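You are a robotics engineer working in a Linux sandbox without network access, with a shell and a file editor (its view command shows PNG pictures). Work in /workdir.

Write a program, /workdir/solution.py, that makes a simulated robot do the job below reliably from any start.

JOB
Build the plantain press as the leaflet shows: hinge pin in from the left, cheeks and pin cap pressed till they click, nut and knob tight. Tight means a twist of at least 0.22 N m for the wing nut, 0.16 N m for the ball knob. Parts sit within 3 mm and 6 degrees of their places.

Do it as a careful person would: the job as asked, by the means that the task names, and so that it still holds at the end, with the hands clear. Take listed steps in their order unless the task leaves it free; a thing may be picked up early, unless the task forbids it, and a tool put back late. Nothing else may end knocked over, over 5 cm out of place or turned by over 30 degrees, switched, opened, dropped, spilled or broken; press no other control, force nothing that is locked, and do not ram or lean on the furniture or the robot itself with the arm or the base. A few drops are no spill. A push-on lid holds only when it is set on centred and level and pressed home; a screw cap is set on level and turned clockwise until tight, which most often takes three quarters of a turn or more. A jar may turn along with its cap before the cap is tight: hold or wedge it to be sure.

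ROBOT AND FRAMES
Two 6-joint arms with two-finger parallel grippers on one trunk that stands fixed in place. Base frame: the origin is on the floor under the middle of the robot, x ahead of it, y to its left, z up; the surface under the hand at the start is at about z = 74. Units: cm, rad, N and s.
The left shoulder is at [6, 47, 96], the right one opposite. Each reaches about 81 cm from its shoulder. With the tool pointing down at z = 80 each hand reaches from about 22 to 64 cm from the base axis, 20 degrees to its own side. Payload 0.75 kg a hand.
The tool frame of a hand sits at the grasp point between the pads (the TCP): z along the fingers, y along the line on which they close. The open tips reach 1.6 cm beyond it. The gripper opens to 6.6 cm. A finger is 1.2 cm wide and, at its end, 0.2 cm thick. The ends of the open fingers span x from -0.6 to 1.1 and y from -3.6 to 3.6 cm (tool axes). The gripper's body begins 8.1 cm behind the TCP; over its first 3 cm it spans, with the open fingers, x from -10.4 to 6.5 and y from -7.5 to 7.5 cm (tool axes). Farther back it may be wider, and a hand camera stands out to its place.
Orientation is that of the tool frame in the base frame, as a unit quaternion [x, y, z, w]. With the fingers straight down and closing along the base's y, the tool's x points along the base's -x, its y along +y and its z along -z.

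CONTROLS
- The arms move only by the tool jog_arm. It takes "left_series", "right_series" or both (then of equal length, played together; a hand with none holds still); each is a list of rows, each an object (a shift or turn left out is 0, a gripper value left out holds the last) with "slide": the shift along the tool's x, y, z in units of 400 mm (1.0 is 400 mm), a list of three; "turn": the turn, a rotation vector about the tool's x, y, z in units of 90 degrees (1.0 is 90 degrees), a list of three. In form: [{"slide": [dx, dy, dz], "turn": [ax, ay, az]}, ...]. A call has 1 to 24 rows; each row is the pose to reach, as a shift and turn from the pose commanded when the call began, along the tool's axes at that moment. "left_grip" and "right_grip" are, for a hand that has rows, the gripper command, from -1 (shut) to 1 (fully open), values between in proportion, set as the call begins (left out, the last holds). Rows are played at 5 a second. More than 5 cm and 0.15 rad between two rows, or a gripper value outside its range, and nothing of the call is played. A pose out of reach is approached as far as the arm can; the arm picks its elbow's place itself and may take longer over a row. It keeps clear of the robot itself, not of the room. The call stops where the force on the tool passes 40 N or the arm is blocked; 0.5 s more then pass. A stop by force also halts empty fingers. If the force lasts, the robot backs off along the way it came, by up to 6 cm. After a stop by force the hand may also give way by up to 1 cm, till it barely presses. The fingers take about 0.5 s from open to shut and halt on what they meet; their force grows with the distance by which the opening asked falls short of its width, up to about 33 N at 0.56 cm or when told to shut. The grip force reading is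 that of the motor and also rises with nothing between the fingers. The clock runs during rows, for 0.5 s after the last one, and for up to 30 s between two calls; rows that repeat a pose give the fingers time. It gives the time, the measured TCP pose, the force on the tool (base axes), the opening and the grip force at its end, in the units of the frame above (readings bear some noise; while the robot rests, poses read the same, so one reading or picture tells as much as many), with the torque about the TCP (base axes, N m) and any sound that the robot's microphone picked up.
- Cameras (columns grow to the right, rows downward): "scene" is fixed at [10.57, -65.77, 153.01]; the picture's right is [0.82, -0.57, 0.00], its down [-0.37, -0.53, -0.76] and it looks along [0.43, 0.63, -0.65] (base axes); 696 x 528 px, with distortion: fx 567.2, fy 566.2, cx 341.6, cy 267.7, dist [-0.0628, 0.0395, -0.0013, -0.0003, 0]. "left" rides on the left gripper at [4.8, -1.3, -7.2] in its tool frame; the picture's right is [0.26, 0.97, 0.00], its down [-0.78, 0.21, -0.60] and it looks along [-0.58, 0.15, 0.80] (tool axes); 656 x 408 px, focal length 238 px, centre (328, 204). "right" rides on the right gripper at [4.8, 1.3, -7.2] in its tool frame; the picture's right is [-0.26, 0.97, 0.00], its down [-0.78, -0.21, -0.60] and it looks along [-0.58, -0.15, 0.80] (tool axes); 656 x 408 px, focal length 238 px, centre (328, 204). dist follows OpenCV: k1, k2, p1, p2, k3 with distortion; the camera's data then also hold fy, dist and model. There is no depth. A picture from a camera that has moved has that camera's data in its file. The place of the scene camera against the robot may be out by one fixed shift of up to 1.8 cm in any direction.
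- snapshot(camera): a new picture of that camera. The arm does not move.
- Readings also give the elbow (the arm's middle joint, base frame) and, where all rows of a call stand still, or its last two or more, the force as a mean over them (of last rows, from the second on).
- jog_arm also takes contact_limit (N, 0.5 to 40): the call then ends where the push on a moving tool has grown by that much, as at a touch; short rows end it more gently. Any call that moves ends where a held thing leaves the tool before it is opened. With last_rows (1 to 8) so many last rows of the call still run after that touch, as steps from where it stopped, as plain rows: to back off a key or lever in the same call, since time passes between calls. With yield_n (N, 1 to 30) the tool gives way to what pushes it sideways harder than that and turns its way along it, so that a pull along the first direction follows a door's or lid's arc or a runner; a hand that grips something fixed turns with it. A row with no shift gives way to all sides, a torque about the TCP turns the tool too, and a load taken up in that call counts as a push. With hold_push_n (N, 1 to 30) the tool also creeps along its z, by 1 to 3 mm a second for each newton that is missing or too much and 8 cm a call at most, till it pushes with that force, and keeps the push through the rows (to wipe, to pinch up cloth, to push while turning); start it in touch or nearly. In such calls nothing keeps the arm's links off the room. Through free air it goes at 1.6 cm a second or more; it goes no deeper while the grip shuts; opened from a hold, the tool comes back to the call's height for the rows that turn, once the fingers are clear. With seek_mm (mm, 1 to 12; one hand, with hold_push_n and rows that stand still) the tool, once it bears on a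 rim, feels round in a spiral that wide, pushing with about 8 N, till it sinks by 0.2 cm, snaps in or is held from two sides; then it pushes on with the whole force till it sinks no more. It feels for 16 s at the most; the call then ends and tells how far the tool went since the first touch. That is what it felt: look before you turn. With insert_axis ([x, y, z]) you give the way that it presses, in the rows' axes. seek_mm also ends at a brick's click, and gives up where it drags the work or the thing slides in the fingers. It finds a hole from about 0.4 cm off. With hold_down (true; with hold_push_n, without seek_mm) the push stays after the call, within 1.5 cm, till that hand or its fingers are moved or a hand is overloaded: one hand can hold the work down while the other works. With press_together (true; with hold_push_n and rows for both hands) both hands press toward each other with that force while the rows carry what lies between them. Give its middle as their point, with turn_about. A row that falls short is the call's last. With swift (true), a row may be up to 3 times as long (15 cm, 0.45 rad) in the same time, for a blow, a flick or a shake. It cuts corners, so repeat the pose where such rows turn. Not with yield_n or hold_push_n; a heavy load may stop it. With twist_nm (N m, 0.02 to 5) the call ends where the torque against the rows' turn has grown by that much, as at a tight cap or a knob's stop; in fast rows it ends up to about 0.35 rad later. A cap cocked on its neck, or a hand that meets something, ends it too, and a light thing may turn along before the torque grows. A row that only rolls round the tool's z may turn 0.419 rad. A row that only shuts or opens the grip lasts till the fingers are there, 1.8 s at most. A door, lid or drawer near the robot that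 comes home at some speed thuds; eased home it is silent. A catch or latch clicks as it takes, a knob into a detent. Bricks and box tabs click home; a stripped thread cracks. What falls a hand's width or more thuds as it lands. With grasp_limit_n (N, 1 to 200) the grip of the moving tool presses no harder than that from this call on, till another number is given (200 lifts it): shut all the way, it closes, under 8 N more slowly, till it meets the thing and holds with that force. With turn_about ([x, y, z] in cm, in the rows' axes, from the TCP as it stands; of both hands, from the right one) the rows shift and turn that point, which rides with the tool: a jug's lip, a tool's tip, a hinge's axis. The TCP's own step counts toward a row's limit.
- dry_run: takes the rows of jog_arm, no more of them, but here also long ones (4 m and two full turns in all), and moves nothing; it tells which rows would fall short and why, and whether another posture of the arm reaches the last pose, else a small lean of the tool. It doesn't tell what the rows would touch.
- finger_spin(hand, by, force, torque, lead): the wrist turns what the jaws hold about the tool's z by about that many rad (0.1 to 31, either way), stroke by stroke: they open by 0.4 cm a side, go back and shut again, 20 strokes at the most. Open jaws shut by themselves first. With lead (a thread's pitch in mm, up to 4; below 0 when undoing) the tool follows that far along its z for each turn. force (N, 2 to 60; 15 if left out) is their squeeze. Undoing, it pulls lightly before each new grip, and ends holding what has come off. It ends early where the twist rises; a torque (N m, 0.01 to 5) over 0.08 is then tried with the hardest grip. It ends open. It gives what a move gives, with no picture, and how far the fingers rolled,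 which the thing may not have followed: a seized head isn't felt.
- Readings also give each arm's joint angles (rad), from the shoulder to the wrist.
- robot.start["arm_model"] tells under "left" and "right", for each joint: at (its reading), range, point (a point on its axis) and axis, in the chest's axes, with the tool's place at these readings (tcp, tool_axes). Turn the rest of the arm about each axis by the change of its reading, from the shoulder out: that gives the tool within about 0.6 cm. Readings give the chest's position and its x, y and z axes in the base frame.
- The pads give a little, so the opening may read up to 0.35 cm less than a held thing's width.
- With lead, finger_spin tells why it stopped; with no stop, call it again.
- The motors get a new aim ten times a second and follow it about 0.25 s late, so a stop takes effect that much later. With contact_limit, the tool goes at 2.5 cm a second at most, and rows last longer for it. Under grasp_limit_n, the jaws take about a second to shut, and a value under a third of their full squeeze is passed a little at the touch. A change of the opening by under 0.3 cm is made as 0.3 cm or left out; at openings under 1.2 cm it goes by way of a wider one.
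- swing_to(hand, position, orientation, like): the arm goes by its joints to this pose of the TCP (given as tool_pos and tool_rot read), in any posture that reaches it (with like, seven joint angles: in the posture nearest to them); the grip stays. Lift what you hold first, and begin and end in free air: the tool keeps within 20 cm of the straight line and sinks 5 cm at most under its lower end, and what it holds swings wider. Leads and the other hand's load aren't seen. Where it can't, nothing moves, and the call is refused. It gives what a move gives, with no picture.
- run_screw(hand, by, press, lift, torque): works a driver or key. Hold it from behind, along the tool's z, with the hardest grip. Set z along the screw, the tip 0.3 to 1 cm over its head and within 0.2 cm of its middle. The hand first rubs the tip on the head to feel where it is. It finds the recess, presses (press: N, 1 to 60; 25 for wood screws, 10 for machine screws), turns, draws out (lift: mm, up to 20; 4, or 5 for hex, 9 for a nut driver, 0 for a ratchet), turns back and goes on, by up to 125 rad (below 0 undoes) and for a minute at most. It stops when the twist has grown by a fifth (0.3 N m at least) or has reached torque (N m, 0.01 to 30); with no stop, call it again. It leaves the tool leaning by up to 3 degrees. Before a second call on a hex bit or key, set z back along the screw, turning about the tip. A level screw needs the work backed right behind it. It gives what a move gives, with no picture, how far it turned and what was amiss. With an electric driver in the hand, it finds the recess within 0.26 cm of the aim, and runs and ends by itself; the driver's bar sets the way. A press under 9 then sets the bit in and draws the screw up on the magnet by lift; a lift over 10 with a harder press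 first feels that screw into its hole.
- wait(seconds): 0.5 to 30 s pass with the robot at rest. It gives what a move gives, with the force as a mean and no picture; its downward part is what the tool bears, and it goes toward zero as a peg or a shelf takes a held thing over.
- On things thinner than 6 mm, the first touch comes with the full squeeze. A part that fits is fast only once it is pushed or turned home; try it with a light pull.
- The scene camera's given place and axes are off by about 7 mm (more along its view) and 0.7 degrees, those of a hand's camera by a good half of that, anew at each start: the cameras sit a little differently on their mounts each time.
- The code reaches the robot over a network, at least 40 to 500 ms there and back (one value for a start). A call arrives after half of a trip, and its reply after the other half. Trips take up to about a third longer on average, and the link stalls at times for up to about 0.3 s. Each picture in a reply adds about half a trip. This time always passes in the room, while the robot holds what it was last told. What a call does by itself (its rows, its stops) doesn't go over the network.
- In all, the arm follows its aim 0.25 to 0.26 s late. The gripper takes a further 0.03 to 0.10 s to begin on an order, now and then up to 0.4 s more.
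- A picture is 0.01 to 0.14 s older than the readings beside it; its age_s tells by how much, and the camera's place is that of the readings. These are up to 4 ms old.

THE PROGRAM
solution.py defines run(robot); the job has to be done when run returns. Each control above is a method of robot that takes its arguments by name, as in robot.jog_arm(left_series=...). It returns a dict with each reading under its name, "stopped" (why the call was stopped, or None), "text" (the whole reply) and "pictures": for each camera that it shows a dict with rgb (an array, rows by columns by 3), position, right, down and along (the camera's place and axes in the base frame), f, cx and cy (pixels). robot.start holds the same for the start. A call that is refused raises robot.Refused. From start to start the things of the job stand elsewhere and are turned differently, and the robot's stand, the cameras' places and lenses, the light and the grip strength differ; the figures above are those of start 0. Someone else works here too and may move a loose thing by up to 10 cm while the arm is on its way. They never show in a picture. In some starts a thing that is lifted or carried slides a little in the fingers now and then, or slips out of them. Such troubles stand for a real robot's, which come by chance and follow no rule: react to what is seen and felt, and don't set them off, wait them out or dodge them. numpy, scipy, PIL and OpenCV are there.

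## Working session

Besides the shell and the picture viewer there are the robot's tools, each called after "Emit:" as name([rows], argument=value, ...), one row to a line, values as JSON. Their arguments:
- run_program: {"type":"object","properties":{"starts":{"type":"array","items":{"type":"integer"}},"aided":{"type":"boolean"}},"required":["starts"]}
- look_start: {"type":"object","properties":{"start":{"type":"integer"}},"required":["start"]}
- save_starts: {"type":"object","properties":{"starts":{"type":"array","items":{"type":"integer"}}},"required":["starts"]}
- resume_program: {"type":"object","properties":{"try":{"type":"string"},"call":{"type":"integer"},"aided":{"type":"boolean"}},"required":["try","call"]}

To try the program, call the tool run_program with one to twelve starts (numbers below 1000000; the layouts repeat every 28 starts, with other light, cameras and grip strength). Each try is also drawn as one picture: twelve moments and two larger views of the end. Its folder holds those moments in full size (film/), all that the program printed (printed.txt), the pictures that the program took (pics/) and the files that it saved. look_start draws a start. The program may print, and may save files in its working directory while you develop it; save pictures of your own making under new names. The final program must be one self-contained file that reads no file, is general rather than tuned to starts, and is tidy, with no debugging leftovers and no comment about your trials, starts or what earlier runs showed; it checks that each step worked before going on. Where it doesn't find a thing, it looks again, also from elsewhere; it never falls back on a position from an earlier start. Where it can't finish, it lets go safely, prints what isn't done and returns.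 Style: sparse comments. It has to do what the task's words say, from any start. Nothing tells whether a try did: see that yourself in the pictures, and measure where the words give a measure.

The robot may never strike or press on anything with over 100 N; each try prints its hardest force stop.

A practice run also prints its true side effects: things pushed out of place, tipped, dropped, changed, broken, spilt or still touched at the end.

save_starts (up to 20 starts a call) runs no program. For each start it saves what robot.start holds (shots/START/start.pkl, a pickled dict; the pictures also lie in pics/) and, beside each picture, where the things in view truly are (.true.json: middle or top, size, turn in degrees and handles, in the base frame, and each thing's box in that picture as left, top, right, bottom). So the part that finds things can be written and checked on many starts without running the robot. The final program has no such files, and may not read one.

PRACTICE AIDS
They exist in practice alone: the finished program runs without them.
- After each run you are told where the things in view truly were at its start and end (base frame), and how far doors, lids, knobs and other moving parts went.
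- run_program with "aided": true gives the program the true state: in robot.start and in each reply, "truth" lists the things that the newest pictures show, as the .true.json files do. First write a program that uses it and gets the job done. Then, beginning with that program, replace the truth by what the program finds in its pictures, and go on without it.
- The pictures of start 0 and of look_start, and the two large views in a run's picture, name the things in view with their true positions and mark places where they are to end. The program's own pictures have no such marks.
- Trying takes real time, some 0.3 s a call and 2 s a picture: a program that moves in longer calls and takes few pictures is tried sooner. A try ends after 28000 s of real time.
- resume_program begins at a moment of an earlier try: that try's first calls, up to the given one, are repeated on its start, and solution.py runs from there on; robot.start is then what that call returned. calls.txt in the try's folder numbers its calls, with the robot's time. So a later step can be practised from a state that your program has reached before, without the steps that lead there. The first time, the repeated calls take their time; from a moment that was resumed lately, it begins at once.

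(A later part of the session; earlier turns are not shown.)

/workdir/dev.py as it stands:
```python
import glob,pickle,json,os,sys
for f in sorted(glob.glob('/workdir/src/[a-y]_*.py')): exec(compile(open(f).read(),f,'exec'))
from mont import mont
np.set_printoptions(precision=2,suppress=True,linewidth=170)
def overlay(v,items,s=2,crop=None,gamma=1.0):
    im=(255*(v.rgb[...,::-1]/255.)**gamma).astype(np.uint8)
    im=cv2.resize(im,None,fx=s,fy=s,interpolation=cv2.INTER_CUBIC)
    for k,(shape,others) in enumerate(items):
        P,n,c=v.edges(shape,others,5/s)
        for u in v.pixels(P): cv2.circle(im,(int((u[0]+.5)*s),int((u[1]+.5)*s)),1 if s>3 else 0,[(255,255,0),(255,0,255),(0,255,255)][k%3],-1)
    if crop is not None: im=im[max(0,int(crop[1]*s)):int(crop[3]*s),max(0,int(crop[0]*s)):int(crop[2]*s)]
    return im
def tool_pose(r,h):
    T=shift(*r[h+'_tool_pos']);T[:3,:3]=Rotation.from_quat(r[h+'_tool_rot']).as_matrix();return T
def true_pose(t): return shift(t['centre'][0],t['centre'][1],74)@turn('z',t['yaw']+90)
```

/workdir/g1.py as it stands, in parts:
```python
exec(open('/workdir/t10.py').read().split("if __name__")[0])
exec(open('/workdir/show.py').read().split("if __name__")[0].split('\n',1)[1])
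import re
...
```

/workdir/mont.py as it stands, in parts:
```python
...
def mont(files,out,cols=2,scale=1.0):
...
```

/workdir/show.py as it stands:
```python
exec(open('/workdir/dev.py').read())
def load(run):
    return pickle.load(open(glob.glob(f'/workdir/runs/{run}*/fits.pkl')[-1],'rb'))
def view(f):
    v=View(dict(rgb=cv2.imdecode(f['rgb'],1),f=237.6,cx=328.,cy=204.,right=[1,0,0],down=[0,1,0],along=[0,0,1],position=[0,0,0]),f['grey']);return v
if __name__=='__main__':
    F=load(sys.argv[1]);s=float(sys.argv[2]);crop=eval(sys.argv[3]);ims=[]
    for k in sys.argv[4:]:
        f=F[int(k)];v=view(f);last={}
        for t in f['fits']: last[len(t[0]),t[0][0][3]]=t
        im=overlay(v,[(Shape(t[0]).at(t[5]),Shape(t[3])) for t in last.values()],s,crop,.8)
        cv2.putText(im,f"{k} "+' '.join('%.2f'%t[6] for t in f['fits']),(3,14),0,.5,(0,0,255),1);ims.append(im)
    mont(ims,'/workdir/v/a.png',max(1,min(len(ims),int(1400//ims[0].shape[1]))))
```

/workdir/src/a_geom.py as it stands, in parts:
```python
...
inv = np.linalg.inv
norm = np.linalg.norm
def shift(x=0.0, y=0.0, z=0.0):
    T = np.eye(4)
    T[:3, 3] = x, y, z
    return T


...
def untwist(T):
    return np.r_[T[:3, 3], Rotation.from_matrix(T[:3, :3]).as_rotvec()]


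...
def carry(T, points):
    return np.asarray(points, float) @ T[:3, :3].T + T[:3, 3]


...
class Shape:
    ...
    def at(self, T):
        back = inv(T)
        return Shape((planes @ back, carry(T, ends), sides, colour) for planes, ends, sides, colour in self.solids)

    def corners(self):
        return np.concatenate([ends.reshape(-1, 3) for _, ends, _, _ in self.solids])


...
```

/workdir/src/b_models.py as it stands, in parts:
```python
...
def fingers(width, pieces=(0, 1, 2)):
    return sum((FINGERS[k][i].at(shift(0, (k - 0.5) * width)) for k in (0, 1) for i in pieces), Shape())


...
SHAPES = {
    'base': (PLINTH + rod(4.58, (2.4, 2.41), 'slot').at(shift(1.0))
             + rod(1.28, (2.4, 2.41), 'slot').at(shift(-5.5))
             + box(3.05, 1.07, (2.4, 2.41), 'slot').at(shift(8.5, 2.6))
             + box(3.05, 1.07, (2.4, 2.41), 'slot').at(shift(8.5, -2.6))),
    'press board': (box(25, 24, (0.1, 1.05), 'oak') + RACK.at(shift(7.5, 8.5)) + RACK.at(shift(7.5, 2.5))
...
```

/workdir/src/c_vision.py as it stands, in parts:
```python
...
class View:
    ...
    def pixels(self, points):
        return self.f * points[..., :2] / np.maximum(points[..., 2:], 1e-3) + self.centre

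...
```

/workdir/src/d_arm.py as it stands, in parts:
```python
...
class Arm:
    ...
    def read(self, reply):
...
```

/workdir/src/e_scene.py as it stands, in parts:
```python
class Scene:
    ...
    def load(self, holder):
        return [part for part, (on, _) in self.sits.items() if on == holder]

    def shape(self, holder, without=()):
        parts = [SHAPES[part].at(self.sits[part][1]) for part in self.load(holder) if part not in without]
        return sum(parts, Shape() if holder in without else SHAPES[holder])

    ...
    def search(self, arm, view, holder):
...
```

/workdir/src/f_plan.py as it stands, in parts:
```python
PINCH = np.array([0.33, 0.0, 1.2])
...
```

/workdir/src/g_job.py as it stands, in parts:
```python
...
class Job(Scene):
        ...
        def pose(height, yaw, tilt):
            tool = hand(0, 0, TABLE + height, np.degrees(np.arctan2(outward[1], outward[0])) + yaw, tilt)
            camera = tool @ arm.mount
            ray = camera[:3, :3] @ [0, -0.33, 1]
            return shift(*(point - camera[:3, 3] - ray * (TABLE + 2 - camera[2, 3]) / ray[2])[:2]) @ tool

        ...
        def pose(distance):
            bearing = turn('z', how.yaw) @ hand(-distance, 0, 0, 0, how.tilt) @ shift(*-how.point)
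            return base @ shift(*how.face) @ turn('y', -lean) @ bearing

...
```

View /workdir/v/a.png

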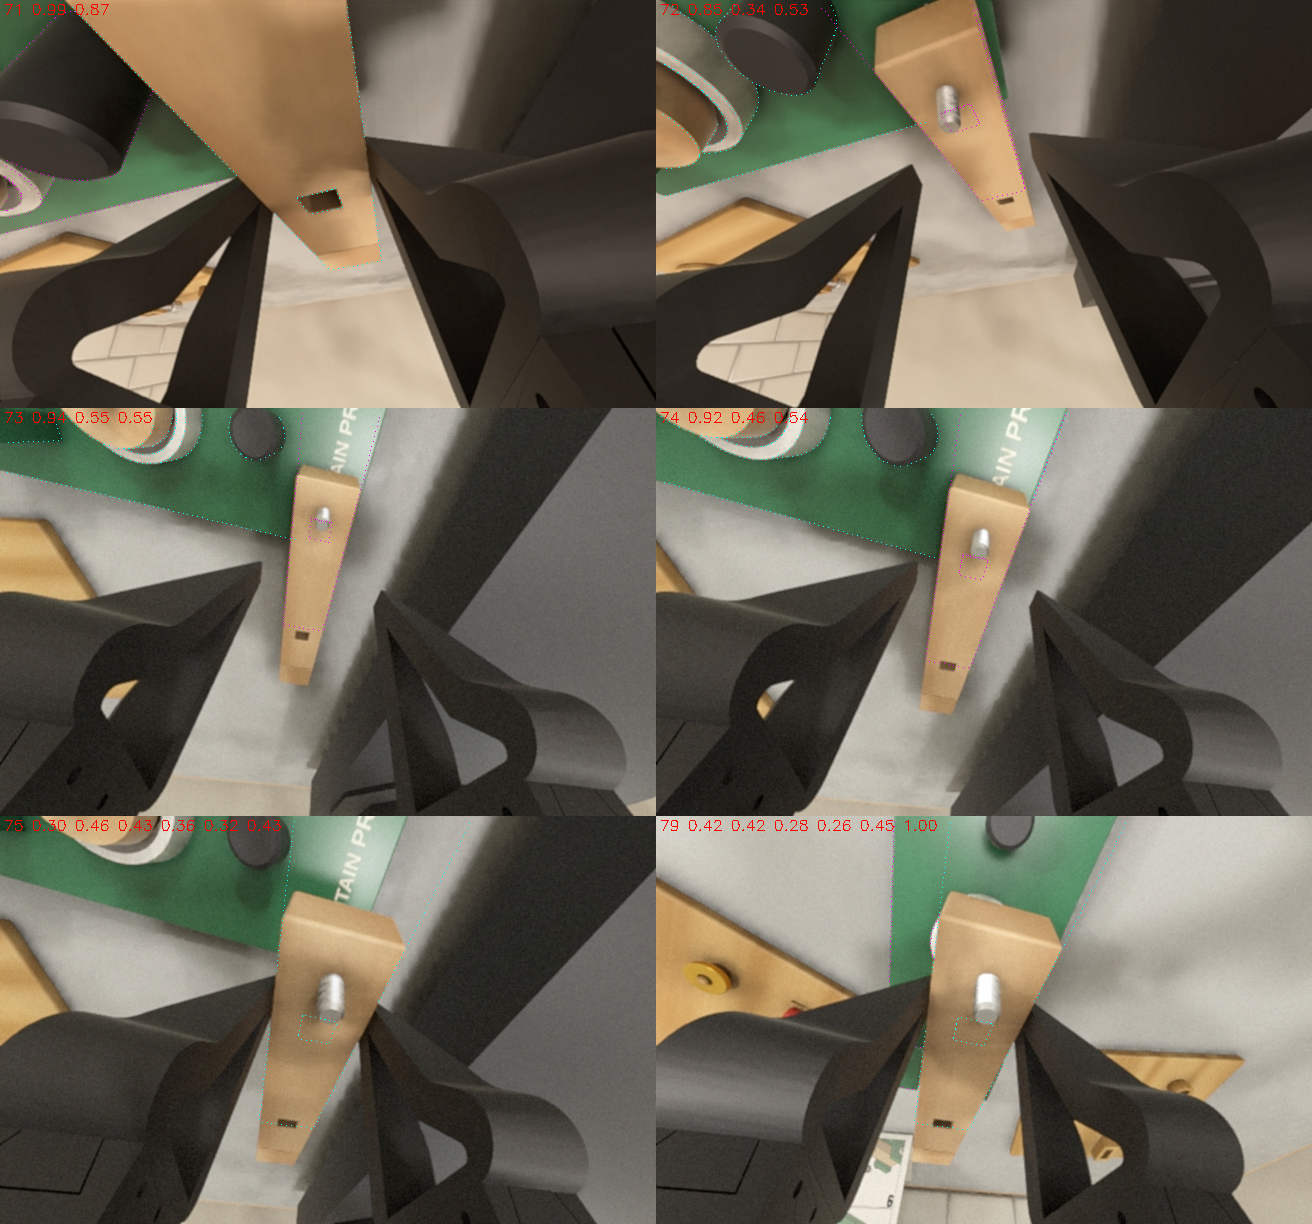

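```bash
cd /workdir && python3 - <<'P'
import pickle,numpy as np
np.set_printoptions(precision=2,suppress=True,linewidth=170)
L=pickle.load(open('runs/063_start65/log.pkl','rb'))
for l in L:
    if 222<=l['call']<=232: print(l['call'],round(l['clock'],1),l['side'],len(l['aims']),l['held'],l['o'],l['stopped'],{k.split('_',1)[1]:v for k,v in l['raw'].items() if k.endswith(('tool_pos','width','grip_force','ft_force'))})
P
ls runs/063_start65 runs/063_start65/film; sed -n 220,235p runs/063_start65/calls.txt | cut -c1-200; python3 - <<'P'
import glob,re,collections
D=collections.defaultdict(list);H=collections.defaultdict(list)
for f in sorted(glob.glob('/workdir/runs/06[023]*/notes.txt')):
    if 'start65' in f: continue
    part=None
    for l in open(f):
        m=re.search(r'\] find (.*?) ([\d.]+) \[',l)
        if m: D[m.group(1)].append(float(m.group(2)));part=m.group(1) if part is None or True else part
        m=re.search(r'\] grip (.*?) [\d.]+ ',l)
        if m: hp=m.group(1)
        m=re.search(r'\] hold ([\d.]+) ',l)
        if m: H[hp].append(float(m.group(1)))
for p,v in D.items(): print('find',p,len(v),sorted(v)[:14])
for p,v in H.items(): print('hold',p,len(v),sorted(v)[:18])
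P
```

```text
223 466.6 right 10 lever {} None {'tool_pos': [25.69, 12.77, 82.57], 'ft_force': [1.7, 2.2, -0.6], 'width': 3.56, 'grip_force': 32.6}
225 469.9 right 8 lever {} None {'tool_pos': [25.66, 12.95, 79.24], 'ft_force': [0.9, 2.1, -0.2], 'width': 3.56, 'grip_force': 33.0}
227 472.4 right 4 lever {} None {'tool_pos': [25.6, 13.01, 78.34], 'ft_force': [2.8, 5.0, 3.4], 'width': 3.56, 'grip_force': 33.4}
228 474.1 right 4 None {'right_grip': 0.38181818181818206} None {'tool_pos': [25.62, 12.93, 78.2], 'ft_force': [2.3, 4.2, -0.9], 'width': 4.56, 'grip_force': 0.1}
229 477.2 right 10 None {} None {'tool_pos': [25.63, 12.85, 82.63], 'ft_force': [1.0, 4.5, -1.7], 'width': 4.56, 'grip_force': 0.1}
232 487.1 right 35 None {} None {'tool_pos': [34.05, -38.01, 98.54], 'ft_force': [0.3, 0.5, 0.2], 'width': 4.56, 'grip_force': 0.1}
runs/063_start65:
calls.txt
ck_cup.pkl
ck_drawing_the_base_near.pkl
ck_finding_the_things.pkl
ck_got_cup.pkl
ck_got_left_cheek.pkl
ck_got_lever.pkl
ck_got_punch.pkl
ck_got_right_cheek.pkl
ck_got_stop.pkl
ck_in_cup.pkl
ck_in_left_cheek.pkl
ck_in_punch.pkl
ck_in_right_cheek.pkl
ck_in_stop.pkl
ck_left_cheek.pkl
ck_punch.pkl
ck_right_cheek.pkl
ck_stop.pkl
ck_trouble_lever_0.pkl
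ck_trouble_lever_1.pkl
ck_trouble_lever_2.pkl
ck_trouble_lever_3.pkl
ck_trouble_lever_4.pkl
ck_trouble_lever_5.pkl
film
film.png
fits.pkl
log.pkl
notes.txt
pics
printed.txt
solution.py

runs/063_start65/film:
00_0s.png
01_50s.png
02_107s.png
03_175s.png
04_278s.png
05_434s.png
06_669s.png
07_828s.png
08_1025s.png
09_1266s.png
10_1567s.png
11_1920s.png
220 457.9 s jog_arm
221 462.9 s jog_arm
222 463.3 s snapshot
223 466.6 s jog_arm
224 467.0 s snapshot
225 469.9 s jog_arm
226 470.3 s snapshot
227 472.4 s jog_arm
228 474.1 s jog_arm
229 477.2 s jog_arm
230 477.7 s snapshot
231 482.8 s jog_arm
232 487.1 s jog_arm
233 488.8 s jog_arm
234 493.5 s jog_arm
235 498.0 s jog_arm
find right cheek 103 [0.0, 0.72, 0.73, 0.74, 0.75, 0.77, 0.78, 0.79, 0.8, 0.8, 0.81, 0.81, 0.81, 0.82]
find left cheek 93 [0.72, 0.73, 0.74, 0.74, 0.75, 0.77, 0.77, 0.78, 0.78, 0.8, 0.81, 0.81, 0.82, 0.82]
find cup 93 [0.73, 0.79, 0.84, 0.86, 0.86, 0.86, 0.87, 0.87, 0.87, 0.87, 0.87, 0.87, 0.87, 0.88]
find stop 93 [0.98, 0.98, 0.98, 0.99, 0.99, 0.99, 0.99, 1.0, 1.0, 1.0, 1.0, 1.0, 1.0, 1.0]
find punch 227 [0.15, 0.23, 0.42, 0.44, 0.44, 0.5, 0.56, 0.57, 0.71, 0.71, 0.72, 0.75, 0.76, 0.76]
find lever 458 [0.77, 0.82, 0.85, 0.85, 0.86, 0.87, 0.87, 0.87, 0.88, 0.88, 0.88, 0.88, 0.88, 0.88]
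find pin 159 [0.0, 0.0, 0.0, 0.0, 0.0, 0.0, 0.0, 0.0, 0.0, 0.0, 0.0, 0.0, 0.0, 0.0]
find cap 90 [0.8, 0.82, 0.84, 0.85, 0.88, 0.9, 0.9, 0.91, 0.91, 0.91, 0.92, 0.92, 0.92, 0.92]
find washer 90 [0.76, 0.84, 0.86, 0.86, 0.86, 0.86, 0.87, 0.87, 0.87, 0.88, 0.88, 0.9, 0.9, 0.9]
find nut 189 [0.08, 0.42, 0.51, 0.52, 0.53, 0.53, 0.53, 0.53, 0.54, 0.55, 0.55, 0.59, 0.59, 0.61]
find knob 182 [0.7, 0.72, 0.74, 0.74, 0.76, 0.76, 0.77, 0.77, 0.78, 0.8, 0.82, 0.82, 0.82, 0.82]
hold right cheek 223 [0.6, 0.63, 0.64, 0.65, 0.65, 0.66, 0.66, 0.67, 0.67, 0.68, 0.69, 0.7, 0.71, 0.71, 0.73, 0.73, 0.74, 0.76]
hold left cheek 203 [0.62, 0.63, 0.69, 0.71, 0.82, 0.85, 0.86, 0.87, 0.87, 0.87, 0.87, 0.87, 0.88, 0.88, 0.88, 0.88, 0.88, 0.89]
hold cup 187 [0.41, 0.58, 0.59, 0.63, 0.63, 0.64, 0.64, 0.66, 0.66, 0.67, 0.67, 0.68, 0.68, 0.69, 0.69, 0.69, 0.69, 0.7]
hold stop 188 [0.86, 0.9, 0.92, 0.92, 0.93, 0.93, 0.94, 0.94, 0.94, 0.95, 0.95, 0.95, 0.96, 0.96, 0.96, 0.96, 0.96, 0.96]
hold punch 193 [0.37, 0.41, 0.45, 0.51, 0.66, 0.74, 0.74, 0.75, 0.76, 0.76, 0.76, 0.77, 0.78, 0.79, 0.79, 0.79, 0.79, 0.8]
hold lever 476 [0.89, 0.9, 0.91, 0.91, 0.91, 0.91, 0.92, 0.92, 0.92, 0.92, 0.92, 0.92, 0.92, 0.92, 0.93, 0.93, 0.93, 0.93]
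hold pin 316 [0.47, 0.51, 0.51, 0.52, 0.53, 0.57, 0.6, 0.6, 0.64, 0.65, 0.67, 0.69, 0.7, 0.7, 0.73, 0.74, 0.74, 0.74]
hold cap 180 [0.59, 0.59, 0.62, 0.62, 0.64, 0.65, 0.65, 0.65, 0.66, 0.66, 0.66, 0.67, 0.68, 0.68, 0.68, 0.69, 0.69, 0.69]
hold washer 183 [0.62, 0.7, 0.71, 0.72, 0.73, 0.74, 0.75, 0.77, 0.78, 0.78, 0.79, 0.81, 0.82, 0.82, 0.83, 0.84, 0.84, 0.84]
hold nut 195 [0.4, 0.43, 0.44, 0.45, 0.46, 0.48, 0.48, 0.49, 0.49, 0.49, 0.51, 0.52, 0.52, 0.53, 0.53, 0.54, 0.55, 0.56]
hold knob 182 [0.86, 0.89, 0.9, 0.9, 0.91, 0.91, 0.91, 0.91, 0.91, 0.92, 0.92, 0.92, 0.93, 0.94, 0.94, 0.94, 0.95, 0.95]
```

```bash
cd /workdir && grep -H "TROUBLE" runs/0[3-6]*/notes.txt | grep -v "^runs/05[789]\|^runs/061" | awk -F: '{split($1,a,"/"); print a[2], $2}' | cut -c1-120 | awk '{k=$1; c[k]++; if(c[k]<=2) print}' | tail -50
```

```text
053_start13 [324 531s v99] TROUBLE the cap is not where it was
053_start13 [351 586s v105] TROUBLE the cap is not where it was
053_start14 [32 44s v11] TROUBLE the base has not come near
053_start16 [211 352s v68] TROUBLE the base is not to be seen
053_start16 [227 385s v72] TROUBLE the lever is not where it was
053_start19 [309 526s v100] TROUBLE the cap is not where it was
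053_start19 [336 584s v106] TROUBLE the cap is not where it was
053_start21 [97 165s v29] TROUBLE the left cheek has left the fingers
053_start24 [182 332s v56] TROUBLE the punch is not where it was
053_start24 [196 358s v60] TROUBLE the punch is not where it was
054_start24 [182 332s v0] TROUBLE the punch is not where it was
055_start13 [322 528s v2] TROUBLE the cap is not where it was
056_start16 [170 273s v54] TROUBLE the punch is not where it was
056_start26 [26 36s v8] TROUBLE the base is not to be seen
056_start29 [509 931s v131] TROUBLE the knob has left the fingers
056_start30 [172 313s v55] TROUBLE the punch is not where it was
056_start32 [121 207s v36] TROUBLE the cup has left the fingers
056_start33 [142 241s v40] TROUBLE the cup has left the fingers
056_start33 [227 381s v63] TROUBLE the punch has left the fingers
056_start34 [132 233s v41] TROUBLE the cup has left the fingers
056_start34 [664 1172s v153] TROUBLE the knob is not tight
056_start35 [126 198s v37] TROUBLE the cup has left the fingers
056_start35 [299 486s v90] TROUBLE the pin has left the fingers
060_start36 [174 332s v57] TROUBLE the punch has left the fingers
060_start36 [200 409s v65] TROUBLE the punch is not where it was
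062_start47 [75 134s v25] TROUBLE the right cheek is not where it was
062_start48 [71 116s v24] TROUBLE the right cheek is not in its place
062_start48 [352 569s v106] TROUBLE the pin is not in its place
062_start49 [287 612s v87] TROUBLE the pin has left the fingers
063_start59 [426 699s v128] TROUBLE the nut is not where it was
063_start59 [453 790s v133] TROUBLE the fingers have missed the nut
063_start65 [342 711s v109] TROUBLE the lever does not go in
063_start65 [446 916s v143] TROUBLE the lever does not go in
```

```bash
cd /workdir && cat > sh2.py <<'P'
exec(open('/workdir/show.py').read().split("if __name__")[0])
# usage: run scale crop views... : draws the held part at the in_hand of the NEXT view (what was accepted)
F=load(sys.argv[1]);s=float(sys.argv[2]);crop=eval(sys.argv[3]);ims=[]
for k in map(int,sys.argv[4:]):
    f=F[k];v=view(f);n=F[k+1] if F[k+1]['held'] else f;fing=fingers(f['width']).at(inv(f['mount']))
    items=[(SHAPES[n['held']].at(inv(f['mount'])@n['in_hand']),fing)] if n['held'] else []
    im=overlay(v,items,s,crop,.8);cv2.putText(im,str(k),(3,14),0,.5,(0,0,255),1);ims.append(im)
mont(ims,'/workdir/v/a.png',max(1,min(len(ims),int(1400//ims[0].shape[1]))))
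P
python3 sh2.py 063_start59 2.5 "(240,110,420,270)" 122 123 124 125 126 127 146 147 150
```

```text
(no output)
```

View /workdir/v/a.png

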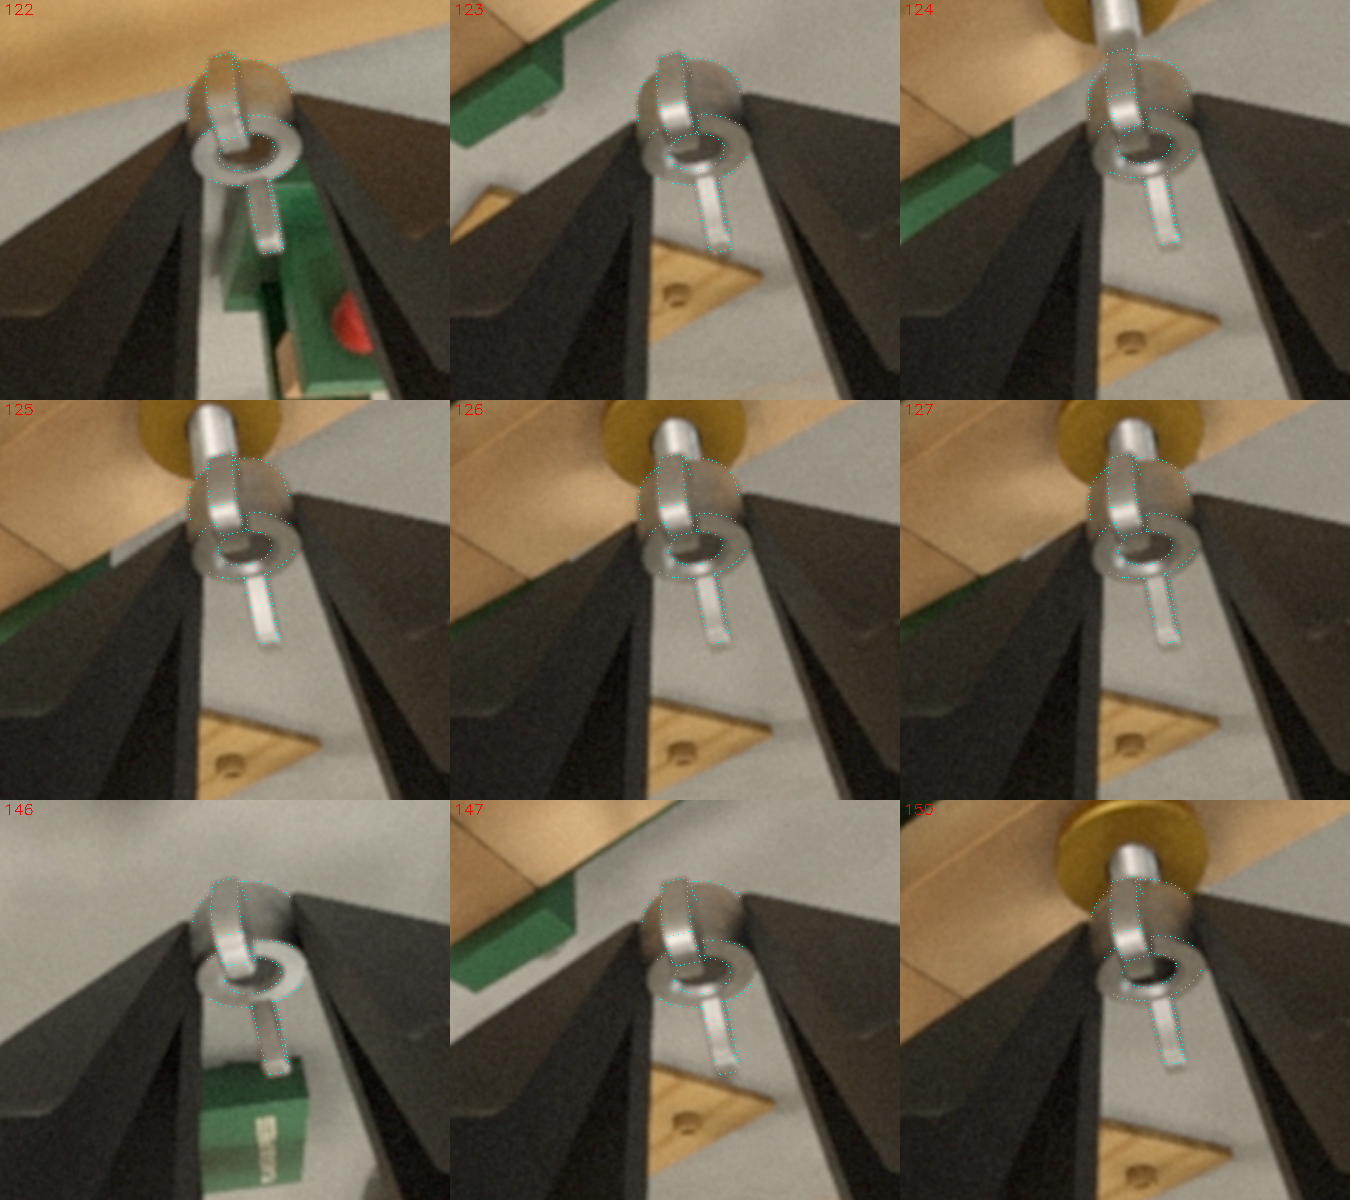

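```bash
cd /workdir && cat h1.py; echo ------; cat h2.py; ls -la *.pkl 2>/dev/null
```

```text
exec(open('/workdir/t10.py').read().split("if __name__")[0])
import inspect,textwrap
src=open('/workdir/src/c_vision.py').read()
s=src[src.index('    def fit('):src.index('    def candidates(')].replace("        plain = colour","        self.last=(total,colour)\n        plain = colour")
exec('class V2(View):\n'+s)
def view(f): return V2(dict(rgb=cv2.imdecode(f['rgb'],1),f=237.6,cx=328.,cy=204.,right=[1,0,0],down=[0,1,0],along=[0,0,1],position=[0,0,0]),f['grey'])
rng=np.random.default_rng(int(sys.argv[2]));OUT=[]
for run in sorted(glob.glob(sys.argv[1])):
    name=run.split('/')[1];F=pickle.load(open(run+'/fits.pkl','rb'))
    for part in PARTS:
        try: S=load_ck(name,'got_'+part.replace(' ','_'))
        except IndexError: continue
        call=pickle.load(open(run+'/ck_got_'+part.replace(' ','_')+'.pkl','rb'))[0]
        arm=getattr(S,HANDLING[part].side);i0=max(i for i,f in enumerate(F) if f['call']<=call)
        ep=[]
        for f in F[i0+1:]:
            if f['held']!=part or f['side']!=arm.side: break
            ep.append(f)
        if len(ep)<4: continue
        gripped=shift(*-PINCH)@arm.gripped
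        sl=np.array([untwist(shift(*-PINCH)@f['in_hand']@inv(gripped)) for f in ep[1:5]]);truth=np.median(sl,0)
        for k in range(min(4,len(ep))):
            f=ep[k];v=view(f);S.state[:]=f['state'];S.sits=f['sits'];arm.q=f['q'];arm.width=f['width'];arm.in_hand=f['in_hand']
            down=arm.pose[2,:3]*[-1,0,-1]
            for pert in [(0,0),[(0,6),(0,-6),(0,12),(0,-12),(0.4,0),(0.8,0)][rng.integers(6)]]:
                slip=untwist(shift(*-pert[0]*down)@turn('y',-pert[1])@twist(truth))*[1,0,1,0,1,0];R=[]
                for sunk,sw in [(0,s) for s in SWIVELS]+[(s,0) for s in (0.3,0.6,0.9,1.3,-0.3)]:
                    held=shift(*sunk*down)@turn('y',sw)@twist(slip)@gripped
                    give=moved_spread(spreads((0.1,0.06,0.1),(1,1.8,1)),held);v.last=(np.zeros(1),np.zeros((2,1)))
                    pose,share=S.sight(arm,v,part,arm.pose@shift(*PINCH)@held,give,10)
                    tot,col=v.last;pl=col[0]!=col[1];tip=HANDLING[part].rims[0][1]
                    e=carry(inv(arm.pose)@pose,tip)-carry(shift(*PINCH)@twist(truth)@gripped,tip)
                    R.append((sunk,sw,share,norm(e),pl.sum(),(~pl).sum(),(tot/(tot+.15))[pl].sum(),(tot/(tot+.15))[~pl].sum(),(tot/(tot+.04))[pl].sum(),(tot/(tot+.04))[~pl].sum()))
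                OUT.append((name,part,k,pert,np.array(R)))
    print(name,len(OUT),flush=True)
    pickle.dump(OUT,open('v/h1_%s.pkl'%sys.argv[2],'wb'))
------
import pickle,numpy as np
from collections import defaultdict
D=pickle.load(open('v/h1_1.pkl','rb'))+pickle.load(open('v/h1_2.pkl','rb'))
def pick(R,metric,m,ms,early=.92):
    q=metric(R);fits=[]
    for i,r in enumerate(R):
        if r[0] and max(f[2] for f in fits)>0.6: break
        pen=(m+.002*abs(r[1]))*(r[1]!=0)+ms*(r[0]!=0)
        fits.append((q[i]-pen,r[3],r[2]-pen))
        if fits[-1][2]>early: break
    return max(fits)[1]
M={'share':lambda R:R[:,2],'trust':lambda R:(R[:,6]+R[:,7])/np.maximum(R[:,4]+R[:,5],8),'soft':lambda R:(R[:,8]+R[:,9])/np.maximum(R[:,4]+R[:,5],8)}
parts=list(dict.fromkeys(d[1] for d in D))
print(' '*18,' '.join('%11s'%p[:11] for p in parts))
for name,m in (('share',.05),('share',.1),('share',.15),('trust',.02),('trust',.05),('trust',.08),('soft',.02),('soft',.05),('soft',.08),('share',1)):
    E=defaultdict(list)
    for _,p,k,pert,R in D: E[p,pert!=(0,0)].append(pick(R,M[name],m,max(.1,m)))
    print('%-8s %.2f     '%(name,m),' '.join('%5.0f/%-5.0f'%(100*np.mean(np.array(E[p,False])>.2),100*np.mean(np.array(E[p,True])>.2)) for p in parts))
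-rw-r--r-- 1 agent agent      1012 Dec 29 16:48 D.pkl
-rw-r--r-- 1 agent agent      3033 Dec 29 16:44 ff.pkl
-rw-r--r-- 1 agent agent 557291647 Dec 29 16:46 fits.pkl
```

```bash
cd /workdir && rm -f fits.pkl && nproc && python3 - <<'P'
s=open('h1.py').read()
s=s.replace("[(0,s) for s in SWIVELS]+[(s,0) for s in (0.3,0.6,0.9,1.3,-0.3)]","SLIPS")
s=s.replace("                    R.append((","""                    C=SHAPES[part].corners();px=v.pixels(carry(inv(arm.pose@arm.mount)@pose,C));dd=untwist(inv(arm.pose@shift(*PINCH)@held)@pose)
                    if not R: px0=px;pp=v.pixels(carry(inv(arm.mount)@shift(*PINCH)@held,C))
                    R.append((""").replace("(tot/(tot+.04))[~pl].sum()))","(tot/(tot+.04))[~pl].sum(),norm(px-px0,axis=1).mean(),norm(px-pp,axis=1).mean(),dd@inv(give)@dd))")
s=s.replace("        if len(ep)<4: continue","        if len(ep)<4 or 'start65' in name and part=='lever' or 'start59' in name and part=='nut': continue")
open('h1.py','w').write(s)
P
(python3 h1.py 'runs/063*' 1 > v/h1a.log 2>&1 &) ; (python3 h1.py 'runs/062*' 2 > v/h1b.log 2>&1 &); sleep 420; tail -n 3 v/h1a.log v/h1b.log
```

```text
2
==> v/h1a.log <==
063_start63 696
063_start64 784
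063_start65 824

==> v/h1b.log <==
062_start50 576
062_start51 664
062_start52 752
```

```bash
cd /workdir && sleep 130; cat > h2.py <<'P'
import pickle,numpy as np
from collections import defaultdict
D=pickle.load(open('v/h1_1.pkl','rb'))+pickle.load(open('v/h1_2.pkl','rb'))
def pick(R,metric,m,T,col,lam,gate=.6):
    q=metric(R);fits=[]
    for i,r in enumerate(R):
        if fits and max(f[0] for f in fits)>(0.6 if r[0] else .88): break
        if i and r[col]<T: continue
        pen=m*(i>0)+.002*abs(r[1])+lam*r[12]*(i>0)
        fits.append((q[i]-pen,r[3]))
    return max(fits)
M={'share':lambda R:R[:,2]}
parts=list(dict.fromkeys(d[1] for d in D))
print(len(D),' '*22,' '.join('%11s'%p[:11] for p in parts))
for m,T,col,lam in ((.1,0,10,0),(.05,0,10,0),(.1,3,10,0),(.1,4,10,0),(.1,5,10,0),(.1,4,11,0),(.1,5,11,0),(.1,6,11,0),(.05,4,11,0),(.05,5,11,0),(.1,0,10,.003),(.1,0,10,.01),(.05,0,10,.01),(.05,0,10,.02),(.05,4,11,.01),(.1,4,11,.005),(9,0,10,0)):
    E=defaultdict(list)
    for _,p,k,pert,R in D:
        s,e=pick(R,M['share'],m,T,col,lam);E[p,pert!=(0,0)].append(e if s>.6 else 0 if pert==(0,0) else 9)
    print('%.2f %d %d %.3f           '%(m,T,col,lam),' '.join('%5.0f/%-5.0f'%(100*np.mean(np.array(E[p,False])>.2),100*np.mean(np.array(E[p,True])>.2)) for p in parts))
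P
tail -n 1 v/h1a.log v/h1b.log; python3 h2.py
```

```text
==> v/h1a.log <==
063_start67 1000

==> v/h1b.log <==
062_start55 1016
2016                        right cheek  left cheek         cup        stop       punch       lever         pin         cap      washer         nut        knob
0.10 0 10 0.000                1/16        4/21        0/1         0/49        0/14        0/0         0/48        0/17        0/9         0/29        0/5    
0.05 0 10 0.000                3/12        4/22        0/1         0/47        0/15        0/0         0/43        0/16        0/10        0/18        0/5    
0.10 3 10 0.000                3/16        4/21        0/2         0/50        0/16        0/0         0/48        0/17        0/10        0/31        0/6    
0.10 4 10 0.000                2/16        4/23        0/2         0/52        0/18        0/0         0/49        0/18        0/10        0/35        0/8    
0.10 5 10 0.000                0/19        4/26        0/4         0/52        0/17        0/0         0/51        0/18        0/10        0/38        0/10   
0.10 4 11 0.000                0/16        4/21        0/1         0/49        0/14        0/0         0/48        0/17        0/10        0/33        0/5    
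0.10 5 11 0.000                0/16        4/21        0/1         0/49        0/14        0/0         0/48        0/17        0/10        0/36        0/5    
0.10 6 11 0.000                0/16        4/21        0/1         0/49        0/14        0/0         0/49        0/17        0/10        0/39        0/5    
0.05 4 11 0.000                1/12        4/22        0/1         0/47        0/15        0/0         0/43        0/16        0/11        0/26        0/5    
0.05 5 11 0.000                1/14        4/22        0/1         0/48        0/15        0/0         0/44        0/16        0/11        0/31        0/5    
0.10 0 10 0.003                0/16        3/23        0/1         0/49        0/16        0/0         0/45        0/16        0/8         0/30        0/3    
0.10 0 10 0.010                0/18        2/23        0/1         0/47        0/14        0/0         0/45        0/11        0/8         0/32        0/2    
0.05 0 10 0.010                0/15        4/19        0/1         0/47        0/12        0/0         0/40        0/10        0/8         0/21        0/2    
0.05 0 10 0.020                0/16        3/19        0/1         0/46        0/12        0/0         0/39        0/10        0/3         0/26        0/2    
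0.05 4 11 0.010                0/15        4/19        0/1         0/47        0/12        0/0         0/40        0/10        0/9         0/30        0/2    
0.10 4 11 0.005                0/17        3/23        0/1         0/49        0/15        0/0         0/45        0/15        0/9         0/36        0/2    
9.00 0 10 0.000                0/41        2/47        0/12        0/54        0/29        0/9         0/70        0/18        0/26        0/46        0/16   
```

```bash
cd /workdir && cat > h2.py <<'P'
import pickle,numpy as np
from collections import defaultdict
D=pickle.load(open('v/h1_1.pkl','rb'))+pickle.load(open('v/h1_2.pkl','rb'))
def pick(R,metric,m,lam,g1,g2,first):
    q=metric(R);fits=[]
    for i,r in enumerate(R):
        if fits and max(f[2] for f in fits)>(g2 if r[0] else g1): break
        pen=m*(i>0)+.002*abs(r[1])+lam*r[12]*(i>0 or first)
        fits.append((q[i]-pen,r[3],r[2]-pen))
    b=max(fits);return b[2],b[1],len(fits)
M={'share':lambda R:R[:,2],'soft':lambda R:(R[:,8]+R[:,9])/np.maximum(R[:,4]+R[:,5],8)}
parts=list(dict.fromkeys(d[1] for d in D))
print(len(D),' '*26,' '.join('%11s'%p[:11] for p in parts))
for c in (('share',.05,.01,.88,.6,0),('share',.05,.01,.88,.6,1),('share',.05,.01,.92,.92,0),('share',.05,.01,.92,.92,1),('share',.05,.005,.92,.92,1),('share',.03,.01,.95,.95,1),('share',.08,.01,.9,.9,1),('share',.05,.02,.92,.92,1),('share',.05,.01,.92,.75,1),('soft',.05,.01,.92,.92,1),('soft',.03,.01,.92,.92,1),('soft',.03,.005,.92,.92,1)):
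    E=defaultdict(list);N=[]
    for _,p,k,pert,R in D:
        s,e,n=pick(R,M[c[0]],*c[1:]);E[p,pert!=(0,0)].append(e if s>.6 else 0 if pert==(0,0) else 9)
        if pert==(0,0): N.append(n)
    print('%-5s %.2f %.3f %.2f %.2f %d %4.1f '%(*c,np.mean(N)),' '.join('%5.0f/%-5.0f'%(100*np.mean(np.array(E[p,False])>.2),100*np.mean(np.array(E[p,True])>.2)) for p in parts))
P
python3 h2.py
```

```text
2016                            right cheek  left cheek         cup        stop       punch       lever         pin         cap      washer         nut        knob
share 0.05 0.010 0.88 0.60 0  2.9      0/15        4/19        0/1         0/47        0/12        0/0         0/40        0/10        0/8         0/21        0/2    
share 0.05 0.010 0.88 0.60 1  3.0      0/9         4/12        0/5         0/29        0/1         0/0         0/19        0/5         0/6         0/21        0/0    
share 0.05 0.010 0.92 0.92 0  5.7      0/14        5/15        0/1         0/42        0/2         0/0         0/32        0/1         0/2         0/19        0/0    
share 0.05 0.010 0.92 0.92 1  5.7      0/7         5/7         0/5         0/4         0/0         0/0         0/9         0/1         0/0         0/19        0/0    
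share 0.05 0.005 0.92 0.92 1  5.7      1/8         5/9         0/4         0/8         0/0         0/0         0/14        0/1         0/0         0/18        0/0    
share 0.03 0.010 0.95 0.95 1  7.0      1/7         5/5         0/4         0/0         0/0         0/0         0/2         0/1         0/0         0/15        0/0    
share 0.08 0.010 0.90 0.90 1  5.1      0/9         2/11        0/5         0/7         0/0         0/0         0/12        0/0         0/0         0/29        0/0    
share 0.05 0.020 0.92 0.92 1  5.8      0/9         4/4         0/5         0/0         0/0         0/0         0/1         0/1         0/0         0/30        0/0    
share 0.05 0.010 0.92 0.75 1  4.0      0/8         5/9         0/5         0/28        0/0         0/0         0/10        0/1         0/1         0/19        0/0    
soft  0.05 0.010 0.92 0.92 1  5.7      0/8         3/7         0/5         0/4         0/0         0/0         0/9         0/1         0/0         0/24        0/0    
soft  0.03 0.010 0.92 0.92 1  5.7      0/8         3/7         0/4         0/3         0/0         0/0         0/9         0/1         0/0         0/20        0/0    
soft  0.03 0.005 0.92 0.92 1  5.7      0/7         4/7         0/4         0/9         0/0         0/0         0/15        0/1         0/0         0/19        0/0    
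```

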